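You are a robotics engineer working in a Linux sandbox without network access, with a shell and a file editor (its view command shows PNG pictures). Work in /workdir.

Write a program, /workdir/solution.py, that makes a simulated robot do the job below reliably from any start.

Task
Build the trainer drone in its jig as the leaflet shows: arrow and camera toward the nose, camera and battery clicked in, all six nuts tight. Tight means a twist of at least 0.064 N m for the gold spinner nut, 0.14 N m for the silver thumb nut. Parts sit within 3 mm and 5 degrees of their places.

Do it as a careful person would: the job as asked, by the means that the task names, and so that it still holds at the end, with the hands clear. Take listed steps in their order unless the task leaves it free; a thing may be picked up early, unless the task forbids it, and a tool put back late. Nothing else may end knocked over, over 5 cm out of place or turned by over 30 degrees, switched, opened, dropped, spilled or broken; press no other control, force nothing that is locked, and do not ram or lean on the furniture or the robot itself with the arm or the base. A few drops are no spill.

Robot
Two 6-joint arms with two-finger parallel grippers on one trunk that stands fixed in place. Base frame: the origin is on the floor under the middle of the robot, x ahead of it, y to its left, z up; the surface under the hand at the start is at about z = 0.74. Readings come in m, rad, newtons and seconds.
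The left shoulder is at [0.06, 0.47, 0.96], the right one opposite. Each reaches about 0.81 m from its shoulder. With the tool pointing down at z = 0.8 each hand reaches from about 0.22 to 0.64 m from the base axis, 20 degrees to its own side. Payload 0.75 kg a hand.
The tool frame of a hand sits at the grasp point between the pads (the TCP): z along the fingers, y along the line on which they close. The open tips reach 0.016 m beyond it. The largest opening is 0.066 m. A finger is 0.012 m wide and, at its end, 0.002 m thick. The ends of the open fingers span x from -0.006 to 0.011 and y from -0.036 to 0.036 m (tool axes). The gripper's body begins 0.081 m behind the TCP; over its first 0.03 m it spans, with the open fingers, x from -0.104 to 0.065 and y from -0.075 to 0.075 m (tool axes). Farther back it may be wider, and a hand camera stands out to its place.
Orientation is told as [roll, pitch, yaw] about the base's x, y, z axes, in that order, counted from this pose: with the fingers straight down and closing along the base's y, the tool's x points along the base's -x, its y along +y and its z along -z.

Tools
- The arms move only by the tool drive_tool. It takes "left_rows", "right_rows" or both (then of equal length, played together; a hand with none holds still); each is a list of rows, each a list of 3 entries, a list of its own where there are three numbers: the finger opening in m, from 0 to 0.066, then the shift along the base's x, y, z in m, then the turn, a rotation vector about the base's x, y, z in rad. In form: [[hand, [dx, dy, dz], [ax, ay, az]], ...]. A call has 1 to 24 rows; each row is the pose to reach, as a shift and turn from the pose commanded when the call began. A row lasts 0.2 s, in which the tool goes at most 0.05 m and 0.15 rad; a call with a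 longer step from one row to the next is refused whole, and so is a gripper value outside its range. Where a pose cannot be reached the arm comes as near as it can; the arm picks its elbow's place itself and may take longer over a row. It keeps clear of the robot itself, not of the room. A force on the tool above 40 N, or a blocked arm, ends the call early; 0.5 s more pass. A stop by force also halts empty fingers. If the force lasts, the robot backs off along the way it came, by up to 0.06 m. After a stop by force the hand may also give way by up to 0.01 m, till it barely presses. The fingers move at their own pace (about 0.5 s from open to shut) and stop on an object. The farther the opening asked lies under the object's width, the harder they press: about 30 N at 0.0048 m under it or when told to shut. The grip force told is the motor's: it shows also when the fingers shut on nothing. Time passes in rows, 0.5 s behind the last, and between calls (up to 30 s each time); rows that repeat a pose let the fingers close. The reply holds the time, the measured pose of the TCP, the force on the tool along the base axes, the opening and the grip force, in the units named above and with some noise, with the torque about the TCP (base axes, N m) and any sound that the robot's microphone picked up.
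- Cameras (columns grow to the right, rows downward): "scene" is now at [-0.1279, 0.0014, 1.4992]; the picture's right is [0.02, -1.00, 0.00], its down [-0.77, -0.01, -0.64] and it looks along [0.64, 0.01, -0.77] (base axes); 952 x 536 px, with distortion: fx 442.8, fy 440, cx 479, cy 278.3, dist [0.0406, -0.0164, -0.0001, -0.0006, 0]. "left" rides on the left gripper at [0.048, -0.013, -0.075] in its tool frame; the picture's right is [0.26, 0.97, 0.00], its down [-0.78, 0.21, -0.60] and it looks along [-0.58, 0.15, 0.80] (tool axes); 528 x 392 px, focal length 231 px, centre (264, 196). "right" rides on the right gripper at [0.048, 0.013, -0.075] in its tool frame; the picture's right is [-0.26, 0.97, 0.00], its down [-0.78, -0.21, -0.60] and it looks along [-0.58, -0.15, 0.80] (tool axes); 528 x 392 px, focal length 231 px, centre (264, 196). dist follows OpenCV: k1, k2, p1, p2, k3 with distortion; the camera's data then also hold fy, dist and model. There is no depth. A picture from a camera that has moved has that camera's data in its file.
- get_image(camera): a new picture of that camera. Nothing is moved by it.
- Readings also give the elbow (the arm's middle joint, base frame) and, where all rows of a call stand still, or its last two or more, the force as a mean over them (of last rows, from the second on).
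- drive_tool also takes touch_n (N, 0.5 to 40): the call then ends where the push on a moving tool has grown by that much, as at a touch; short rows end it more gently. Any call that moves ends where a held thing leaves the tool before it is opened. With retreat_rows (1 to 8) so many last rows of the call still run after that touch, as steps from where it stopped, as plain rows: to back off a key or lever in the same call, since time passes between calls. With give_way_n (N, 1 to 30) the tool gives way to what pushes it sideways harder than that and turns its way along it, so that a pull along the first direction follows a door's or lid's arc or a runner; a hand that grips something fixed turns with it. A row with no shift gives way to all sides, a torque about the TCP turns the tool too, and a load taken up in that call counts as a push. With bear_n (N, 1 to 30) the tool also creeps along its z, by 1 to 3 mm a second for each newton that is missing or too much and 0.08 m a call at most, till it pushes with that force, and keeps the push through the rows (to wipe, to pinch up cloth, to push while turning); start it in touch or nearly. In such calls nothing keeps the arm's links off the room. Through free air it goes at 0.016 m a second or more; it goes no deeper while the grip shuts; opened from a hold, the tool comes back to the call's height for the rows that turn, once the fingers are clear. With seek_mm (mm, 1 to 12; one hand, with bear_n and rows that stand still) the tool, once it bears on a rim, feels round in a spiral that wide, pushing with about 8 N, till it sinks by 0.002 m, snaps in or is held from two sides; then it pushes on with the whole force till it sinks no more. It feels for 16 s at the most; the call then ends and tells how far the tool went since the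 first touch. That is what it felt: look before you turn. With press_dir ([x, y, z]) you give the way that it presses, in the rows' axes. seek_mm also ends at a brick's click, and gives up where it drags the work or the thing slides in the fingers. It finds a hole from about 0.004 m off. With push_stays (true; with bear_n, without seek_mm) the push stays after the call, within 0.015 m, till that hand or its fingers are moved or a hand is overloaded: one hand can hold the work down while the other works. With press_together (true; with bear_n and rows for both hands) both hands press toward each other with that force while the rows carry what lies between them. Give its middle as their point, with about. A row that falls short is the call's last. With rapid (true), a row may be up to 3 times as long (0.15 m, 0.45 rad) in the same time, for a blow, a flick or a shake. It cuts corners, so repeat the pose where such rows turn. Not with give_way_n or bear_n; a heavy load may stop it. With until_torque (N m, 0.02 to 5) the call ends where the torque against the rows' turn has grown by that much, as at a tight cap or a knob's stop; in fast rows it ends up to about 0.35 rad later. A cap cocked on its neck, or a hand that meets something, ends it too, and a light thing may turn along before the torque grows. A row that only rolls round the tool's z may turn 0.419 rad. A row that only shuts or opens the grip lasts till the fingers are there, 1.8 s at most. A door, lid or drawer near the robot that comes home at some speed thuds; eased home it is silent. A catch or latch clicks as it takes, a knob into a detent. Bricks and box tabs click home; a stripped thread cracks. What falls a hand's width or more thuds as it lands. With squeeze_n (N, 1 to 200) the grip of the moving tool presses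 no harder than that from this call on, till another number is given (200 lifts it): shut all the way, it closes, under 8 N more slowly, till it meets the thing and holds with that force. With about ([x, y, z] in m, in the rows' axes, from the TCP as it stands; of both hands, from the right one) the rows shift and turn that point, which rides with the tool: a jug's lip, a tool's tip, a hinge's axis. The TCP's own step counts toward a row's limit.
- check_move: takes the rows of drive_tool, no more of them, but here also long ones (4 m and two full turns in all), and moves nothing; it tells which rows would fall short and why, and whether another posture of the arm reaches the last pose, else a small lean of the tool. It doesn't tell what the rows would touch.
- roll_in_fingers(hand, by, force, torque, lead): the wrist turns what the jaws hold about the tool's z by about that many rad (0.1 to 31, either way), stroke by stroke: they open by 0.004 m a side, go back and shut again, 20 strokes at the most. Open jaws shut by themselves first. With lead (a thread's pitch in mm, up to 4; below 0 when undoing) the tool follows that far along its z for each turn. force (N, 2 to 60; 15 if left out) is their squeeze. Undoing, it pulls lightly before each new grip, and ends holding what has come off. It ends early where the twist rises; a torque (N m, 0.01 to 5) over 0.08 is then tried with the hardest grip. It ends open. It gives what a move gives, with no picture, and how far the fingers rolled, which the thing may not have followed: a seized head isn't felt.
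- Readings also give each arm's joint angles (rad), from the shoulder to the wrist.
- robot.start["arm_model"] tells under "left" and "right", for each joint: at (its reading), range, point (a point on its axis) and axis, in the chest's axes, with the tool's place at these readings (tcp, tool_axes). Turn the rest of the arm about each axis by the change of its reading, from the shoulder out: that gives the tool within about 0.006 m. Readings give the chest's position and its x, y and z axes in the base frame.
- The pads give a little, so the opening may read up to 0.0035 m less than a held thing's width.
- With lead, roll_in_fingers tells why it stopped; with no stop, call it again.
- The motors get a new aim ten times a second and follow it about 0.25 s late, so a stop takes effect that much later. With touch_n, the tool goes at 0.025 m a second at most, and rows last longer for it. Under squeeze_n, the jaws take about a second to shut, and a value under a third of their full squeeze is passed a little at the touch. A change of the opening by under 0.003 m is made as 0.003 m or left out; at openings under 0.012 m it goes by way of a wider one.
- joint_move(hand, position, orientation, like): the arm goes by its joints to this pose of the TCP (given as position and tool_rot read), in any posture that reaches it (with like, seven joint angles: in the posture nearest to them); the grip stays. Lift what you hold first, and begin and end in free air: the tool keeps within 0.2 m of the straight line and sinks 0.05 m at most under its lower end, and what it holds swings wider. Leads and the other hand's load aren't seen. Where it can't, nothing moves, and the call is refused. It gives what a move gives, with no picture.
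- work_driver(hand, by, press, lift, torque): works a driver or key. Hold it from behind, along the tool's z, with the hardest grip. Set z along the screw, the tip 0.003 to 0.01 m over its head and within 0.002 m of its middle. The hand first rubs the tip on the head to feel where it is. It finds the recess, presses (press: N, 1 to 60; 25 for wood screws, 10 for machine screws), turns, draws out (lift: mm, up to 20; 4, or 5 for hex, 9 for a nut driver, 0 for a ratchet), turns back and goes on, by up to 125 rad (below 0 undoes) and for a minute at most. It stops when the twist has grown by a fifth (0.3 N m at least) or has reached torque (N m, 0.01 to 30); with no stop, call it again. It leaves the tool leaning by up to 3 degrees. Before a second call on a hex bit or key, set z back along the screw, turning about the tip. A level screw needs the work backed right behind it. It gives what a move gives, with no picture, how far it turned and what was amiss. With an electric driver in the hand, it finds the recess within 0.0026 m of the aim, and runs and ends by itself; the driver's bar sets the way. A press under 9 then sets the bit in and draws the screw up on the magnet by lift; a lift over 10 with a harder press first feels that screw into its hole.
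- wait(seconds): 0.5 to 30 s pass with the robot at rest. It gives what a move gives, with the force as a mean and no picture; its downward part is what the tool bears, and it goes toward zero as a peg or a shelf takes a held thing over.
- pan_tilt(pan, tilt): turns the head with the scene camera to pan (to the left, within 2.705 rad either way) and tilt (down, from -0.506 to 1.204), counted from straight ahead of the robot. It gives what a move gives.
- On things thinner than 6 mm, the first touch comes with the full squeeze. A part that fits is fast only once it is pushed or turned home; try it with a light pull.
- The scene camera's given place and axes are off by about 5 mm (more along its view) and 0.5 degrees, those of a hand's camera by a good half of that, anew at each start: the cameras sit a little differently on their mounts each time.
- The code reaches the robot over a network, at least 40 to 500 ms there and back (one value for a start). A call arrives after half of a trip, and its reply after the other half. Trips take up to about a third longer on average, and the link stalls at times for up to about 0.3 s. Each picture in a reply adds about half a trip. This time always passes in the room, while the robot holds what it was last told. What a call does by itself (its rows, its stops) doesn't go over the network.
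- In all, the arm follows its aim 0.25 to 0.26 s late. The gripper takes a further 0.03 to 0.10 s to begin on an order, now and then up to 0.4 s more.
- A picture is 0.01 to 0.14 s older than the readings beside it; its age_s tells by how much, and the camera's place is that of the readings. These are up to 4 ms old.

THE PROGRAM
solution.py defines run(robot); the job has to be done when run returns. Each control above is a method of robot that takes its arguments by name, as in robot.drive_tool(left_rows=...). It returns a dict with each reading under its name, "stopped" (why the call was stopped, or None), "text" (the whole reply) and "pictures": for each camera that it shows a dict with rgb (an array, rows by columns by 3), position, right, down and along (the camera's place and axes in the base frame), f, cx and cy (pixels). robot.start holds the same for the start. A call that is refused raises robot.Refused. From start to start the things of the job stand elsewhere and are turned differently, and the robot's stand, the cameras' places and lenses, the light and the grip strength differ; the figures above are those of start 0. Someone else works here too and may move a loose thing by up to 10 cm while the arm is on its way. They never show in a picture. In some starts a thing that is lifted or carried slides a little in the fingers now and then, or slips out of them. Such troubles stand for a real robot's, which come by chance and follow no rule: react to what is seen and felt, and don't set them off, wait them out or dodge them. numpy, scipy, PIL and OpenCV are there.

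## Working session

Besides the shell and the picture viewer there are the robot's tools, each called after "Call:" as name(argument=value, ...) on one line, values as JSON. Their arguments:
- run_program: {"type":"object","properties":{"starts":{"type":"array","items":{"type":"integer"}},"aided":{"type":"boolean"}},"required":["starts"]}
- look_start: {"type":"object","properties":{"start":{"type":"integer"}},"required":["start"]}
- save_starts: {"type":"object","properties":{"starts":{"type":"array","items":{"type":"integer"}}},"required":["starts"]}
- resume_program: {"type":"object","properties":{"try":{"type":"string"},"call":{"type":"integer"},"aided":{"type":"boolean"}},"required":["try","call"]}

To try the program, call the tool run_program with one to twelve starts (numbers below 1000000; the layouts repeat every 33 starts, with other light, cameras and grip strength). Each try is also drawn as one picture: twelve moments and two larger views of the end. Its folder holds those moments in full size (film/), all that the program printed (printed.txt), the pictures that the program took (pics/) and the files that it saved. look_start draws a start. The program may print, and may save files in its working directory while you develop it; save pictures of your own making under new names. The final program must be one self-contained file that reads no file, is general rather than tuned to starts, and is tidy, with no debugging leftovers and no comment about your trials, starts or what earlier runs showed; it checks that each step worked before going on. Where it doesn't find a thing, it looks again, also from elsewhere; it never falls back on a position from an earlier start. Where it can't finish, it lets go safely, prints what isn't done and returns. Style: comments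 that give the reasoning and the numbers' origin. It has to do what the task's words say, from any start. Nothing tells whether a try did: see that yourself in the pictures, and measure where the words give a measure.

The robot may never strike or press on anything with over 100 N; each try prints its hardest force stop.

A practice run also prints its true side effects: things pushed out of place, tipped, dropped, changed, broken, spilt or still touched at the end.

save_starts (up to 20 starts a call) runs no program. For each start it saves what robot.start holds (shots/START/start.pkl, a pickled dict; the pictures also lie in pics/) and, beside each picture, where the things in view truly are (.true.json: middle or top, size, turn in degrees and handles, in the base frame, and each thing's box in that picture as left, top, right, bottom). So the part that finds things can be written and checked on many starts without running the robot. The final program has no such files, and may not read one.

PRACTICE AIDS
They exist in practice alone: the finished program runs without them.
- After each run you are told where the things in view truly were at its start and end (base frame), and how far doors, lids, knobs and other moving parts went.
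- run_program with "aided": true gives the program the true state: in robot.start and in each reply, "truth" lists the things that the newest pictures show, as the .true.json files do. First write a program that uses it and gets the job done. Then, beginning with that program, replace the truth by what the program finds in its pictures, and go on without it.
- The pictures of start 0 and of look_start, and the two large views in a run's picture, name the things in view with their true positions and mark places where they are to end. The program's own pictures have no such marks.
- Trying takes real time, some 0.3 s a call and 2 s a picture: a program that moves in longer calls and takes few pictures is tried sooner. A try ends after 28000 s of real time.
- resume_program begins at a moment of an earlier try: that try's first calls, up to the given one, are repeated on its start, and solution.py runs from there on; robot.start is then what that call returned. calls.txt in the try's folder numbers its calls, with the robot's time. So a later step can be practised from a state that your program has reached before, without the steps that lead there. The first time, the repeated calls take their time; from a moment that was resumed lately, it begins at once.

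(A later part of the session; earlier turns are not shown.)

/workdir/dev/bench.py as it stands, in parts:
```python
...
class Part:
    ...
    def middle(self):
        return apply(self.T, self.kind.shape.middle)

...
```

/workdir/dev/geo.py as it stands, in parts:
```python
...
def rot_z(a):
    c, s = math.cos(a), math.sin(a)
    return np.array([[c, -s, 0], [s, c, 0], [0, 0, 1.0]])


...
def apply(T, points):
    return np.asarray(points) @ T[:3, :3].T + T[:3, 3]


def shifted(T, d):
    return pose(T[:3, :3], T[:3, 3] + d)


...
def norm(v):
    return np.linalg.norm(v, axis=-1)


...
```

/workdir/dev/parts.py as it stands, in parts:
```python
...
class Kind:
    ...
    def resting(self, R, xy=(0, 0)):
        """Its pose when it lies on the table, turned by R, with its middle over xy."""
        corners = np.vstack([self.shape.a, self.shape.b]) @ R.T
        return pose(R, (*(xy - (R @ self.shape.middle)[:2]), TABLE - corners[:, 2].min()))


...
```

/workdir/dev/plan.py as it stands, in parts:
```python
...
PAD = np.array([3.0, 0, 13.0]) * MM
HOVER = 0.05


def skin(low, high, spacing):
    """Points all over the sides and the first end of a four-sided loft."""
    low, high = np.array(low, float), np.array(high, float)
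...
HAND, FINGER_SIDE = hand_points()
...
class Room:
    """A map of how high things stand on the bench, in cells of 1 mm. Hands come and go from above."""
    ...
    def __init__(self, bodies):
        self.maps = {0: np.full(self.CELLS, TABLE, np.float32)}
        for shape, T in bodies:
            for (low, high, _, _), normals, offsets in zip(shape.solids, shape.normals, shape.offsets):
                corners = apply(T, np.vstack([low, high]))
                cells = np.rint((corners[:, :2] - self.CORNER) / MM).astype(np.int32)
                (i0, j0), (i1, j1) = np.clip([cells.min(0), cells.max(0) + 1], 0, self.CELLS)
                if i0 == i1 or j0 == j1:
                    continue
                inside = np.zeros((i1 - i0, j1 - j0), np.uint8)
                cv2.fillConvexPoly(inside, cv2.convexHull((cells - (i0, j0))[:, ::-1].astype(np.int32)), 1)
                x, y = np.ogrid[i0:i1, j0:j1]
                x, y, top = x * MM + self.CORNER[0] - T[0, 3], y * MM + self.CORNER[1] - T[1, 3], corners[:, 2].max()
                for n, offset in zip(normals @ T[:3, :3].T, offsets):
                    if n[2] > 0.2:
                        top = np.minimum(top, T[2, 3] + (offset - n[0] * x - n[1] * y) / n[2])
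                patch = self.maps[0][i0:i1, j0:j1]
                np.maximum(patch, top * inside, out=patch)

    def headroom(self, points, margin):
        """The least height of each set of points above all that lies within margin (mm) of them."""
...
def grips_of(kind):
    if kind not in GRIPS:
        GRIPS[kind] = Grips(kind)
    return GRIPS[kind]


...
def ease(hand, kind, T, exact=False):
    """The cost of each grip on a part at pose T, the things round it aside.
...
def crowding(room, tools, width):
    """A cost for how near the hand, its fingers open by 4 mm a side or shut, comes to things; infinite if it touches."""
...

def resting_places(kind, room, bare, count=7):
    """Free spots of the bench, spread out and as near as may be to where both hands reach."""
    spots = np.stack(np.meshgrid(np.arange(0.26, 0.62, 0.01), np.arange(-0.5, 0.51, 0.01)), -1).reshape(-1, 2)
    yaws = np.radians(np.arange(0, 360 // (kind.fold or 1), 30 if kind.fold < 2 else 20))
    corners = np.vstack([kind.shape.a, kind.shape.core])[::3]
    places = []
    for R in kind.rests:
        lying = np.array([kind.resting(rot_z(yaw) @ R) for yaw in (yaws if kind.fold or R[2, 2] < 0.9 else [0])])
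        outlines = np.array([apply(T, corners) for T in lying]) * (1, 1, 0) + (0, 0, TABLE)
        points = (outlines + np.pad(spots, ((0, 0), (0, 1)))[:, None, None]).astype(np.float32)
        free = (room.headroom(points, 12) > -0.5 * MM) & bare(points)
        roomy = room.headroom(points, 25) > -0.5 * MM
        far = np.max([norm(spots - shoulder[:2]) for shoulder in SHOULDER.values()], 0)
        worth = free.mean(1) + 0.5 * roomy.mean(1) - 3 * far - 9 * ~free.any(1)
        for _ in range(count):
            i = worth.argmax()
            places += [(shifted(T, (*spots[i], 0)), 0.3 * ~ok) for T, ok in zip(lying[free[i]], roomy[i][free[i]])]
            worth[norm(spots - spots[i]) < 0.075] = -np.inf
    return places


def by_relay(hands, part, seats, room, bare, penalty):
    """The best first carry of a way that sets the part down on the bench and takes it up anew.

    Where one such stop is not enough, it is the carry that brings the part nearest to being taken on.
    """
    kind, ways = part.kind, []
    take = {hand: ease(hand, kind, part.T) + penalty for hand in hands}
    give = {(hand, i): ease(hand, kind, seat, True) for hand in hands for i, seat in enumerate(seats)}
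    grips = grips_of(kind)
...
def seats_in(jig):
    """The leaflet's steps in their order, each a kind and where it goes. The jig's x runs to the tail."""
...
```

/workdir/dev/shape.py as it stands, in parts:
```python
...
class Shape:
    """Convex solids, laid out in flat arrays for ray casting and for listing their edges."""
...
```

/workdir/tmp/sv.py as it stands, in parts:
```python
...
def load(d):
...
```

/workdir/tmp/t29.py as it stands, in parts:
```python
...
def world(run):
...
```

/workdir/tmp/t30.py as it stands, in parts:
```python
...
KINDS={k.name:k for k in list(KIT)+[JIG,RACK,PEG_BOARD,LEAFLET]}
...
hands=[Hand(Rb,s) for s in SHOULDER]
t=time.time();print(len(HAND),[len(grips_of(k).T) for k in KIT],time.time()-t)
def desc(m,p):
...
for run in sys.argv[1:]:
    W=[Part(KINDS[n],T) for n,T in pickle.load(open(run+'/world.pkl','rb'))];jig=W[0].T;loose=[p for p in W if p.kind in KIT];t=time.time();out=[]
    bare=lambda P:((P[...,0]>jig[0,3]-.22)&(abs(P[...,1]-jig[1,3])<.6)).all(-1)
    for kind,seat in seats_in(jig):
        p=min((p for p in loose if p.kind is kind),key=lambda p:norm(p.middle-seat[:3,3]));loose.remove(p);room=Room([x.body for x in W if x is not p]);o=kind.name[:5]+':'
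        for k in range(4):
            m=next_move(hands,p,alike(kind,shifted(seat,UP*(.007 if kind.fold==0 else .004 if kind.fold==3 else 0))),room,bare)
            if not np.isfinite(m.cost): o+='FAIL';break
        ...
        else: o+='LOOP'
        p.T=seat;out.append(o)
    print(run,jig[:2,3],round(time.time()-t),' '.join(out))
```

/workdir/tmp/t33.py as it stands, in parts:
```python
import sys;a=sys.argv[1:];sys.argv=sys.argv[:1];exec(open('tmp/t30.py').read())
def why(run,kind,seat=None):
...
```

View /workdir/tmp/m.png

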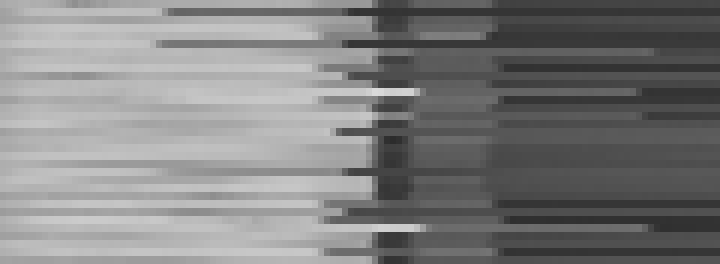

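```bash
cd /workdir; python - <<'EOF'
p='dev/plan.py';s=open(p).read()
i=s.index("def resting_places");j=s.index("def by_relay")
s=s[:i]+'''def resting_places(kind, room, jig, count=10):
    """Free spots of the bench, spread out and as near as may be to where both hands reach, each with a cost."""
    spots = np.stack(np.meshgrid(np.arange(0.26, 0.62, 0.01), np.arange(-0.45, 0.451, 0.01)), -1).reshape(-1, 2)
    far = np.max([norm(spots - shoulder[:2]) for shoulder in SHOULDER.values()], 0)
    outline = np.vstack([kind.shape.a[::len(kind.shape.a) // 40 + 1], kind.shape.core])
    places = []
    for R in kind.rests:
        yaws = np.radians(np.arange(0, 360 // (kind.fold or 1), 30 if kind.fold < 2 else 15))
        lying = np.array([kind.resting(rot_z(yaw) @ R) for yaw in (yaws if kind.fold or R[2, 2] < 0.9 else [0])])
        free, roomy = np.zeros((2, len(spots), len(lying)), bool)
        for k, T in enumerate(lying):
            points = (apply(T, outline) * (1, 1, 0) + np.pad(spots, ((0, 0), (0, 1)), constant_values=TABLE)[:, None])
            feet = apply(T, kind.shape.a)
            front = spots[:, 0] + feet[feet[:, 2] < TABLE + 0.5 * MM, 0].min()
            free[:, k] = (room.headroom(points, 6) > -0.5 * MM) & (front > jig[0, 3] - BENCH_FRONT + 0.025)
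            roomy[:, k] = room.headroom(points, 20) > -0.5 * MM
        worth = np.where(free.any(1), 0.3 * free.mean(1) + 0.2 * (free & roomy).mean(1) - 3 * far, -np.inf)
        for _ in range(count):
            i = worth.argmax()
            places += [(shifted(T, (*spots[i], 0)), 0.3 * ~ok) for T, ok in zip(lying[free[i]], roomy[i][free[i]])]
            worth[norm(spots - spots[i]) < 0.055] = -np.inf
    return places


'''+s[j:]
s=s.replace("room, bare","room, jig")
s=s.replace("HOVER = 0.05\n","""HOVER = 0.05
# The jig is screwed to the bench this far behind its front edge. Before that edge stands the robot's own deck.
BENCH_FRONT = 0.243
OWN_DECK = Shape([box(0, 195, -800, 800, 700, 840, BLACK)]), np.eye(4)
""")
s=s.replace("        for shape, T in bodies:\n            for (low","        for shape, T in bodies + [OWN_DECK]:\n            for (low")
open(p,'w').write(s)
s=open('tmp/t30.py').read()
s=s.replace("room,bare)","room,jig)").replace("o=kind.name[:5]+':'","o=kind.name[:5]+':';p.T=shifted(p.T,UP*max(0,-p.foot))")
s=s.replace("out.append(o)","out.append(o if k>1 or 'FAIL' in o or m.cost>3 or 'pro' in kind.name else o[:5]+str(k))")
open('tmp/t30.py','w').write(s)
EOF
python tmp/t30.py runs/010_start{0,2,3,4} runs/009_start1 > tmp/o1.txt 2>&1 & python tmp/t30.py runs/010_start{5,6,7,8} > tmp/o2.txt 2>&1; wait; cat tmp/o1.txt tmp/o2.txt
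```

```text
1975 [1279, 1168, 768, 255, 255, 294, 706, 706, 1368, 360, 636, 1272] 12.441486597061157
runs/010_start0 [ 0.502 -0.049] 6 botto0 grey 1 grey 0 red m0 red m0 clamp0 camer1 autop0 batte0 thumb0 thumb0 batte0 blue :l2.1(-31 -30) white:l1.9(-5 -6)r1.1(-12 -12) white:l1.3(-8 -6) blue :l2.2(-35 -36) spinn:l12.1(-6 -6)l12.1(-6 -6)l12.1(-6 -6)l12.1(-6 -6)LOOP spinn:l12.4(-24 -24)r2.4(-42 48)r0.9(-30 -30) spinn0 spinn0
runs/010_start2 [ 0.505 -0.097] 6 botto0 grey 0 grey 0 red m0 red m0 clamp0 camer1 autop1 batte0 thumb0 thumb0 batte0 blue :l2.7(-37 -36) white:l1.5(-7 -6)r0.8(-12 -12) white:l1.7(-12 -12) blue :l1.8(-7 -6)r0.8(-12 -12) spinn:l3.2(-25 60) spinn:r12.3(6 6)r12.2(-6 -6)l2.1(48 -42)r0.3(-18 -18) spinn0 spinn1
runs/010_start3 [0.509 0.009] 7 botto0 grey 1 grey 0 red m0 red m0 clamp0 camer:r12.3(-18 -18)l12.0(-6 -6)l1.8(-36 54)l0.2(-12 -12) autop0 batte1 thumb0 thumb:FAIL batte0 blue :l1.5(-25 -24) white:l1.9(-17 6)r1.4(-30 -30) white:l1.2(-11 -12) blue :l1.5(-25 -24) spinn:FAIL spinn:r12.2(-0 -0)r12.2(-6 -6)r12.2(-6 -6)r12.2(-6 -6)LOOP spinn0 spinn0
runs/010_start4 [ 0.506 -0.049] 8 botto0 grey 1 grey 0 red m0 red m0 clamp0 camer:l12.9(-13 -12)l2.4(-30 60)l0.7(-36 -36) autop1 batte0 thumb0 thumb0 batte0 blue :l2.6(8 -6)l2.0(-36 -36) white:l1.9(-7 -6)r1.2(-18 -18) white:l1.2(8 6) blue :l2.2(-36 -36) spinn:l12.2(-6 -6)l3.7(-42 48)l2.5(-36 -36) spinn:l12.4(-18 -18)r2.8(-42 48)r1.0(18 18) spinn1 spinn0
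runs/009_start1 [0.454 0.107] 12 botto0 grey 1 grey 0 red m0 red m0 clamp0 camer:l12.1(-0 0)l12.1(-6 -6)l12.1(-6 -6)l12.1(-6 -6)LOOP autop:FAIL batte1 thumb0 thumb0 batte1 blue :l1.3(-13 -12) white:l3.6(-37 -36) white:l1.7(-19 -18) blue :l1.2(-11 -12) spinn:FAIL spinn:l12.2(12 12)l12.0(-6 -6)l12.0(-6 -6)l12.0(-6 -6)LOOP spinn:l13.2(24 24)l2.3(-0 -0)l2.1(36 -54) spinn:l12.1(-6 -6)l12.1(-6 -6)l12.1(-6 -6)l12.1(-6 -6)LOOP
1975 [1279, 1168, 768, 255, 255, 294, 706, 706, 1368, 360, 636, 1272] 12.06931185722351
runs/010_start5 [0.457 0.   ] 7 botto0 grey 1 grey 0 red m0 red m0 clamp0 camer:l11.8(1 0)l11.8(-12 -12)l1.9(-36 54)l0.1(-12 -12) autop0 batte0 thumb:FAIL thumb0 batte0 blue :l1.4(-24 -24) white:l1.2(-17 -6)r1.0(-12 -12) white:l1.2(-9 -12) blue :l1.3(-17 -18) spinn1 spinn:l12.4(-6 -6)r12.1(-6 -6)r12.1(-6 -6)r12.1(-6 -6)LOOP spinn0 spinn0
runs/010_start6 [ 0.555 -0.004] 9 botto1 grey 1 grey 0 red m0 red m0 clamp0 camer1 autop1 batte1 thumb1 thumb0 batte0 blue :l2.1(-36 -36) white:l1.9(-5 -6)r1.7(-36 -36) white:l1.3(-11 -12) blue :l2.2(-36 -36) spinn:l12.3(-12 -12)l12.3(-6 -6)l12.3(-6 -6)l12.3(-6 -6)LOOP spinn:r13.0(-18 -18)l2.8(-42 48)r1.3(-36 -36) spinn0 spinn1
runs/010_start7 [ 0.503 -0.148] 9 botto0 grey 0 grey 0 red m0 red m0 clamp0 camer:r12.7(25 24)r12.1(-6 -6)r12.1(-6 -6)r12.1(-6 -6)LOOP autop:FAIL batte0 thumb0 thumb0 batte0 blue :l3.3(-18 -18)r1.8(-24 -24) white:r1.9(26 24) white:l1.6(-19 -18) blue :l1.9(-1 -0)r0.8(-12 -12) spinn:l12.6(11 12)r12.3(6 6)r12.2(-6 -6)r12.2(-6 -6)LOOP spinn1 spinn:l3.5(-30 60) spinn1
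runs/010_start8 [0.515 0.004] 7 botto1 grey 1 grey 0 red m0 red m0 clamp0 camer1 autop:FAIL batte0 thumb0 thumb0 batte0 blue :l1.6(-25 -24) white:l2.0(6 6)r1.4(-30 -30) white:l1.2(-11 -12) blue :l1.5(-30 -30) spinn0 spinn:l14.2(17 17)r12.2(-6 -6)r12.2(-6 -6)r12.2(-6 -6)LOOP spinn0 spinn1
```

```bash
cd /workdir; cat > tmp/t35.py <<'EOF'
import sys;a=sys.argv[1:];sys.argv=sys.argv[:1];exec(open('tmp/t30.py').read().replace("t=time.time();print(len(HAND)","#"))
ims=[]
def why(run,kind):
    W=[Part(KINDS[n],T) for n,T in pickle.load(open(run+'/world.pkl','rb'))];G=grips_of(kind)
    order=[k for k,_ in seats_in(W[0].T)];W=[p for p in W if p.kind not in order[:order.index(kind)]]+[Part(k,T) for k,T in seats_in(W[0].T)[:order.index(kind)]]
    for p in [p for p in W if p.kind is kind]:
      room=Room([x.body for x in W if x is not p]);p.T=shifted(p.T,UP*max(0,-p.foot));o=[]
      for h in hands:
        c=ease(h,kind,p.T);k=np.flatnonzero(np.isfinite(c));o.append((len(k),int(np.isfinite(crowding(room,p.T@G.T[k],G.width[k])).sum())))
      if o[0][1]+o[1][1]==0:
        print(run,kind.name,p.middle,o);room=Room([x.body for x in W]);i,j=((p.middle[:2]-room.CORNER)/MM).astype(int)
        im=cv2.applyColorMap(np.clip((room.maps[0]-TABLE)*5000+(room.maps[0]>TABLE)*30,0,255).astype(np.uint8),cv2.COLORMAP_TURBO)
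        ims.append(cv2.resize(im[i-100:i+100,j-100:j+100][::-1,::-1],None,fx=2,fy=2,interpolation=0))
for r,k in(('009_start1',BOARD),('010_start7',BOARD),('010_start8',BOARD),('010_start3',THUMB_NUT),('010_start3',SPINNER),('009_start1',SPINNER)): why('runs/'+r,k)
ims+=[ims[0]*0]*(-len(ims)%3);cv2.imwrite('tmp/m.png',np.vstack([np.hstack(ims[i:i+3]) for i in range(0,len(ims),3)]))
EOF
python tmp/t35.py
```

```text
runs/010_start7 autopilot board [ 0.613 -0.006  0.749] [(0, 0), (4, 0)]
runs/010_start8 autopilot board [ 0.679 -0.09   0.748] [(0, 0), (2, 0)]
runs/010_start3 thumb nut [0.418 0.435 0.747] [(669, 0), (0, 0)]
runs/010_start3 spinner nut [ 0.417 -0.113  0.754] [(36, 0), (288, 0)]
runs/009_start1 spinner nut [0.339 0.235 0.747] [(63, 0), (0, 0)]
```

View /workdir/tmp/m.png

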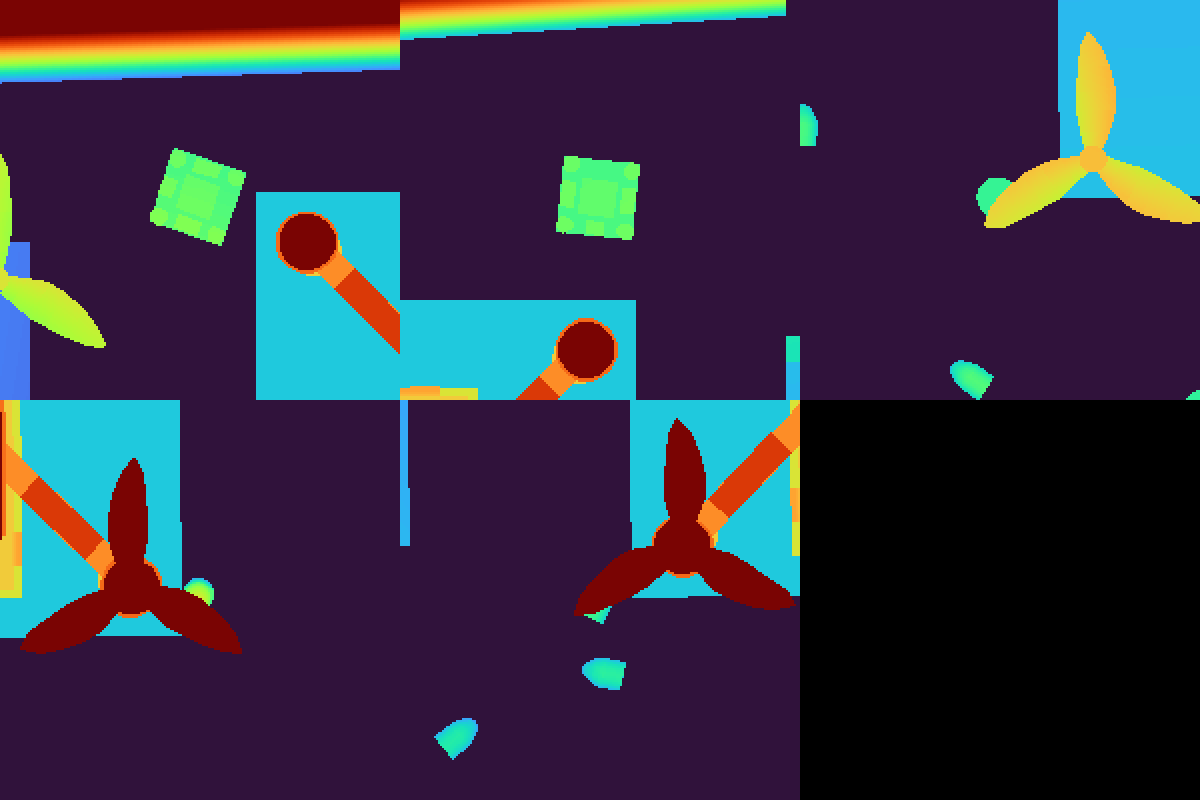

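```bash
cd /workdir; ls dev tmp 2>/dev/null; wc -l dev/*.py; cat dev/geo.py dev/shape.py dev/paints.py
```

```text
dev:
__pycache__
arm.py
bench.py
calib.py
dbg.py
ex.py
find.py
geo.py
hand.py
kin.py
paints.py
parts.py
plan.py
pm.py
shape.py
view.py
x1.py
x2.py

tmp:
a.png
b.png
cal6.py
g0.png
g1.png
g2.png
jig.pkl
jigs.pkl
m.png
m2.png
mont.py
o1.txt
o2.txt
p.png
r7
sv.py
t1.py
t10.py
t11.py
t12.py
t13.py
t14.py
t15.py
t16.py
t17.py
t18.py
t19.py
t2.py
t20.py
t21.py
t22.py
t23.py
t24.py
t25.py
t26.py
t27.py
t28.py
t29.py
t3.py
t30.py
t31.py
t32.py
t33.py
t34.py
t35.py
t4.py
t5.py
t6.py
t7.py
t8.py
t9.py
tab.py
   54 dev/arm.py
  188 dev/bench.py
  123 dev/calib.py
   62 dev/dbg.py
   45 dev/ex.py
  113 dev/find.py
   77 dev/geo.py
  198 dev/hand.py
   28 dev/kin.py
   61 dev/paints.py
  203 dev/parts.py
  266 dev/plan.py
   79 dev/pm.py
   94 dev/shape.py
  190 dev/view.py
   60 dev/x1.py
   26 dev/x2.py
 1867 total
import copy
import math

import cv2
import numpy as np
from scipy.spatial.transform import Rotation

MM = 0.001
UP = np.array([0.0, 0.0, 1.0])


def rot_x(a):
    c, s = math.cos(a), math.sin(a)
    return np.array([[1.0, 0, 0], [0, c, -s], [0, s, c]])


def rot_y(a):
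    c, s = math.cos(a), math.sin(a)
    return np.array([[c, 0, s], [0, 1.0, 0], [-s, 0, c]])


def rot_z(a):
    c, s = math.cos(a), math.sin(a)
    return np.array([[c, -s, 0], [s, c, 0], [0, 0, 1.0]])


def rot(vector):
    return cv2.Rodrigues(np.array(vector, float))[0]


def turn_of(R):
    return Rotation.from_matrix(R[:3, :3]).as_rotvec()


def pose(R=None, p=(0, 0, 0)):
    T = np.eye(4)
    if R is not None:
        T[:3, :3] = R
    T[:3, 3] = p
    return T


def inv(T):
    return pose(T[:3, :3].T, -T[:3, :3].T @ T[:3, 3])


def apply(T, points):
    return np.asarray(points) @ T[:3, :3].T + T[:3, 3]


def shifted(T, d):
    return pose(T[:3, :3], T[:3, 3] + d)


def turned(T, R, centre):
    """T turned by R about a point, both given in T's parent frame."""
    return pose(R @ T[:3, :3], R @ (T[:3, 3] - centre) + centre)


def yaw_of(T):
    return math.atan2(T[1, 0] - T[0, 1], T[0, 0] + T[1, 1])


def tilt_of(T):
    return math.acos(min(1.0, max(-1.0, T[2, 2])))


def wrap(a, period=2 * math.pi):
    return (a + period / 2) % period - period / 2


def norm(v):
    return np.linalg.norm(v, axis=-1)


def unit(v):
    return v / np.maximum(norm(v), 1e-12)[..., None]
from geo import *
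#--
SIDES = 20


def loft(low, high, paint, smooth=False):
    """A convex solid between two anticlockwise rings of corners, given in mm."""
    return np.array(low, float) * MM, np.array(high, float) * MM, paint, smooth


def prism(outline, z0, z1, paint):
    return loft([(x, y, z0) for x, y in outline], [(x, y, z1) for x, y in outline], paint)


def box(x0, x1, y0, y1, z0, z1, paint):
    x0, x1, y0, y1 = min(x0, x1), max(x0, x1), min(y0, y1), max(y0, y1)
    return prism([(x0, y0), (x1, y0), (x1, y1), (x0, y1)], z0, z1, paint)


def rod(x, y, z0, z1, r, paint, top=None, sides=SIDES):
    """A cylinder or, with another radius at the top, a cone. Its flats straddle the true circle."""
    a = np.arange(sides) * 2 * math.pi / sides
    k = 2 / (1 + math.cos(math.pi / sides))
    low, high = ([(x + k * q * math.cos(t), y + k * q * math.sin(t), z) for t in a]
                 for q, z in ((r, z0), (top or r, z1)))
    return loft(low, high, paint, True)


def wall(inner, outer, half, z0, z1, bevel, paint, mid=0.0):
    """A locating wall across +x whose inner top edge is bevelled into a lead-in."""
    s = math.copysign(1, outer - inner)
    section = [(inner, z0), (outer, z0), (outer, z1), (inner + s * bevel, z1), (inner, z1 - bevel)][::int(s)]
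    return loft([(x, mid + half, z) for x, z in section], [(x, mid - half, z) for x, z in section], paint)


def moved(solids, T):
    return [(apply(T, low), apply(T, high), paint, smooth) for low, high, paint, smooth in solids]


def spun(solids, degrees):
    return moved(solids, pose(rot_z(math.radians(degrees))))


class Shape:
    """Convex solids, laid out in flat arrays for ray casting and for listing their edges."""

    def __init__(self, solids):
        self.solids = solids
        self.paint = np.array([s[2] for s in solids])
        self.normals = np.zeros((len(solids), SIDES + 2, 3))
        self.offsets = np.ones((len(solids), SIDES + 2))
        edges, balls = [], []
        for i, (low, high, _, smooth) in enumerate(solids):
            n = len(low)
            low2, high2 = np.roll(low, -1, 0), np.roll(high, -1, 0)
            side = unit(np.cross(high2 - low, high - low2))
            below, above = -unit(np.cross(low, low2).sum(0)), unit(np.cross(high, high2).sum(0))
            self.normals[i, :n + 2] = np.vstack([side, below, above])
            corners = np.vstack([low, high])
            self.offsets[i, :n + 2] = (corners @ self.normals[i, :n + 2].T).max(0)
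            middle = (corners.min(0) + corners.max(0)) / 2
            balls.append([*middle, norm(corners - middle).max()])
            for a, b, other, sharp in ((low, low2, below, 1), (high, high2, above, 1),
                                       (low, high, np.roll(side, 1, 0), not smooth)):
                edges.append(np.hstack([a, b, side, np.broadcast_to(other, (n, 3)), np.tile([sharp, i], (n, 1))]))
        edges, self.balls = np.vstack(edges), np.array(balls)
        self.a, self.b, self.n1, self.n2 = (edges[:, k:k + 3] for k in (0, 3, 6, 9))
        self.sharp, self.owner = edges[:, 12] > 0, edges[:, 13].astype(int)
        self.low, self.high = self.a.min(0), np.maximum(self.a, self.b).max(0)
        self.middle = (self.low + self.high) / 2
        self.radius = norm(self.high - self.middle)
        # Some 60 points spread through the solids, each solid getting a share by its surface.
        share = np.cumsum([np.prod(np.sort(np.ptp(np.vstack(s[:2]), axis=0))[1:]) for s in solids])
        chance = np.random.default_rng(0)
        corners = [np.vstack(solids[i][:2]) for i in np.searchsorted(share, (np.arange(60) + 0.5) / 60 * share[-1])]
        self.core = np.array([chance.dirichlet(np.full(len(c), 1.5 / len(c))) @ c for c in corners])

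    def cast(self, origin, rays):
        """How far each unit ray gets before it meets a solid, and which solid that is (-1: none)."""
        to = self.balls[:, :3] - origin
        ray, solid = np.nonzero((to ** 2).sum(1) - (rays @ to.T) ** 2 < self.balls[:, 3] ** 2)
        slope = np.einsum('pkj,pj->pk', self.normals[solid], rays[ray])
        slope[slope == 0] = 1e-12
        t = (self.offsets - self.normals @ origin)[solid] / slope
        enter, leave = np.where(slope < 0, t, 0).max(1), np.where(slope > 0, t, np.inf).min(1)
        order = np.flatnonzero(enter < leave)
        order = order[np.argsort(-enter[order])]
        far, which = np.full(len(rays), np.inf), np.full(len(rays), -1)
        far[ray[order]], which[ray[order]] = enter[order], solid[order]
        return far, which

    def distance(self, points):
        """The distance of each point from the nearest solid, a little short near corners."""
        return (np.einsum('skj,pj->psk', self.normals, points) - self.offsets).max(2).min(1)
from geo import *
#--
# Each paint: its colour where the bare table is (1, 1, 1), and the range of brightness that shade and gloss give it.
PAINTS = []


def paint(r, g, b, darkest, brightest):
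    PAINTS.append((r, g, b, darkest, brightest))
    return len(PAINTS) - 1


UNKNOWN = paint(1.00, 1.00, 1.00, 0.00, 9.00)
BEIGE = paint(1.12, 1.07, 0.97, 0.45, 1.35)
GREY = paint(1.06, 1.04, 1.02, 0.45, 1.35)
ORANGE = paint(1.25, 0.55, 0.28, 0.35, 0.95)
RED = paint(1.08, 0.26, 0.28, 0.14, 0.80)
CRIMSON = paint(0.45, 0.20, 0.20, 0.03, 0.90)
SLATE = paint(0.40, 0.40, 0.42, 0.20, 0.70)
CARBON = paint(0.42, 0.41, 0.41, 0.15, 0.62)
CLAMP = paint(0.62, 0.61, 0.61, 0.25, 1.00)
STEEL = paint(1.00, 0.98, 0.95, 0.10, 1.70)
BLACK = paint(0.15, 0.15, 0.15, 0.00, 0.35)
YELLOW = paint(1.05, 0.72, 0.16, 0.30, 1.00)
GOLD = paint(0.85, 0.58, 0.15, 0.20, 1.20)
WOOD = paint(0.75, 0.55, 0.26, 0.12, 0.70)
TEAL = paint(0.22, 0.50, 0.52, 0.15, 0.65)
GREEN = paint(0.18, 0.32, 0.24, 0.10, 0.60)
BLUE = paint(0.28, 0.48, 1.10, 0.30, 0.85)
WHITE = paint(1.35, 1.33, 1.26, 0.90, 1.70)
PAPER = paint(1.20, 1.17, 1.13, 0.85, 1.50)
CREAM = paint(1.20, 1.15, 0.98, 0.70, 1.50)
SILVER = paint(0.95, 0.95, 0.98, 0.40, 1.60)
FINGER = paint(0.25, 0.25, 0.25, 0.00, 0.45)
PAINTS = np.array(PAINTS)


def tone(colour):
    """Brightness, and two colour differences that hardly change with it."""
    r, g, b = colour[..., 0], colour[..., 1], colour[..., 2]
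    light = (r + g + b) / 3
    return light, (r - b) / (light + 0.1), (g - (r + b) / 2) / (light + 0.1)


LIGHT, WARM, LEAF = tone(PAINTS[:, :3])
SCATTER = 0.08 + 0.3 * np.hypot(WARM, LEAF)
SCATTER[UNKNOWN] = 99.0
# An edge between two faces of one paint is faint; on the curved parts it is only a seam of the model.
CONTRAST = 1 - 0.7 * np.eye(len(PAINTS))
CONTRAST[(BLUE, WHITE, GOLD, FINGER), (BLUE, WHITE, GOLD, FINGER)] = 0


def likeness(colour, paints):
    """From 1 where a colour could be that paint to 0 where it could not."""
    light, warm, leaf = tone(colour)
    beyond = np.maximum(0, np.maximum(PAINTS[paints, 3] - light, light - PAINTS[paints, 4]))
    return np.exp(-0.5 * (((warm - WARM[paints]) ** 2 + (leaf - LEAF[paints]) ** 2) / SCATTER[paints] ** 2
                          + (beyond / 0.12) ** 2))


def suits(colour, paints):
    return 0.2 + 0.8 * likeness(colour, paints)
```

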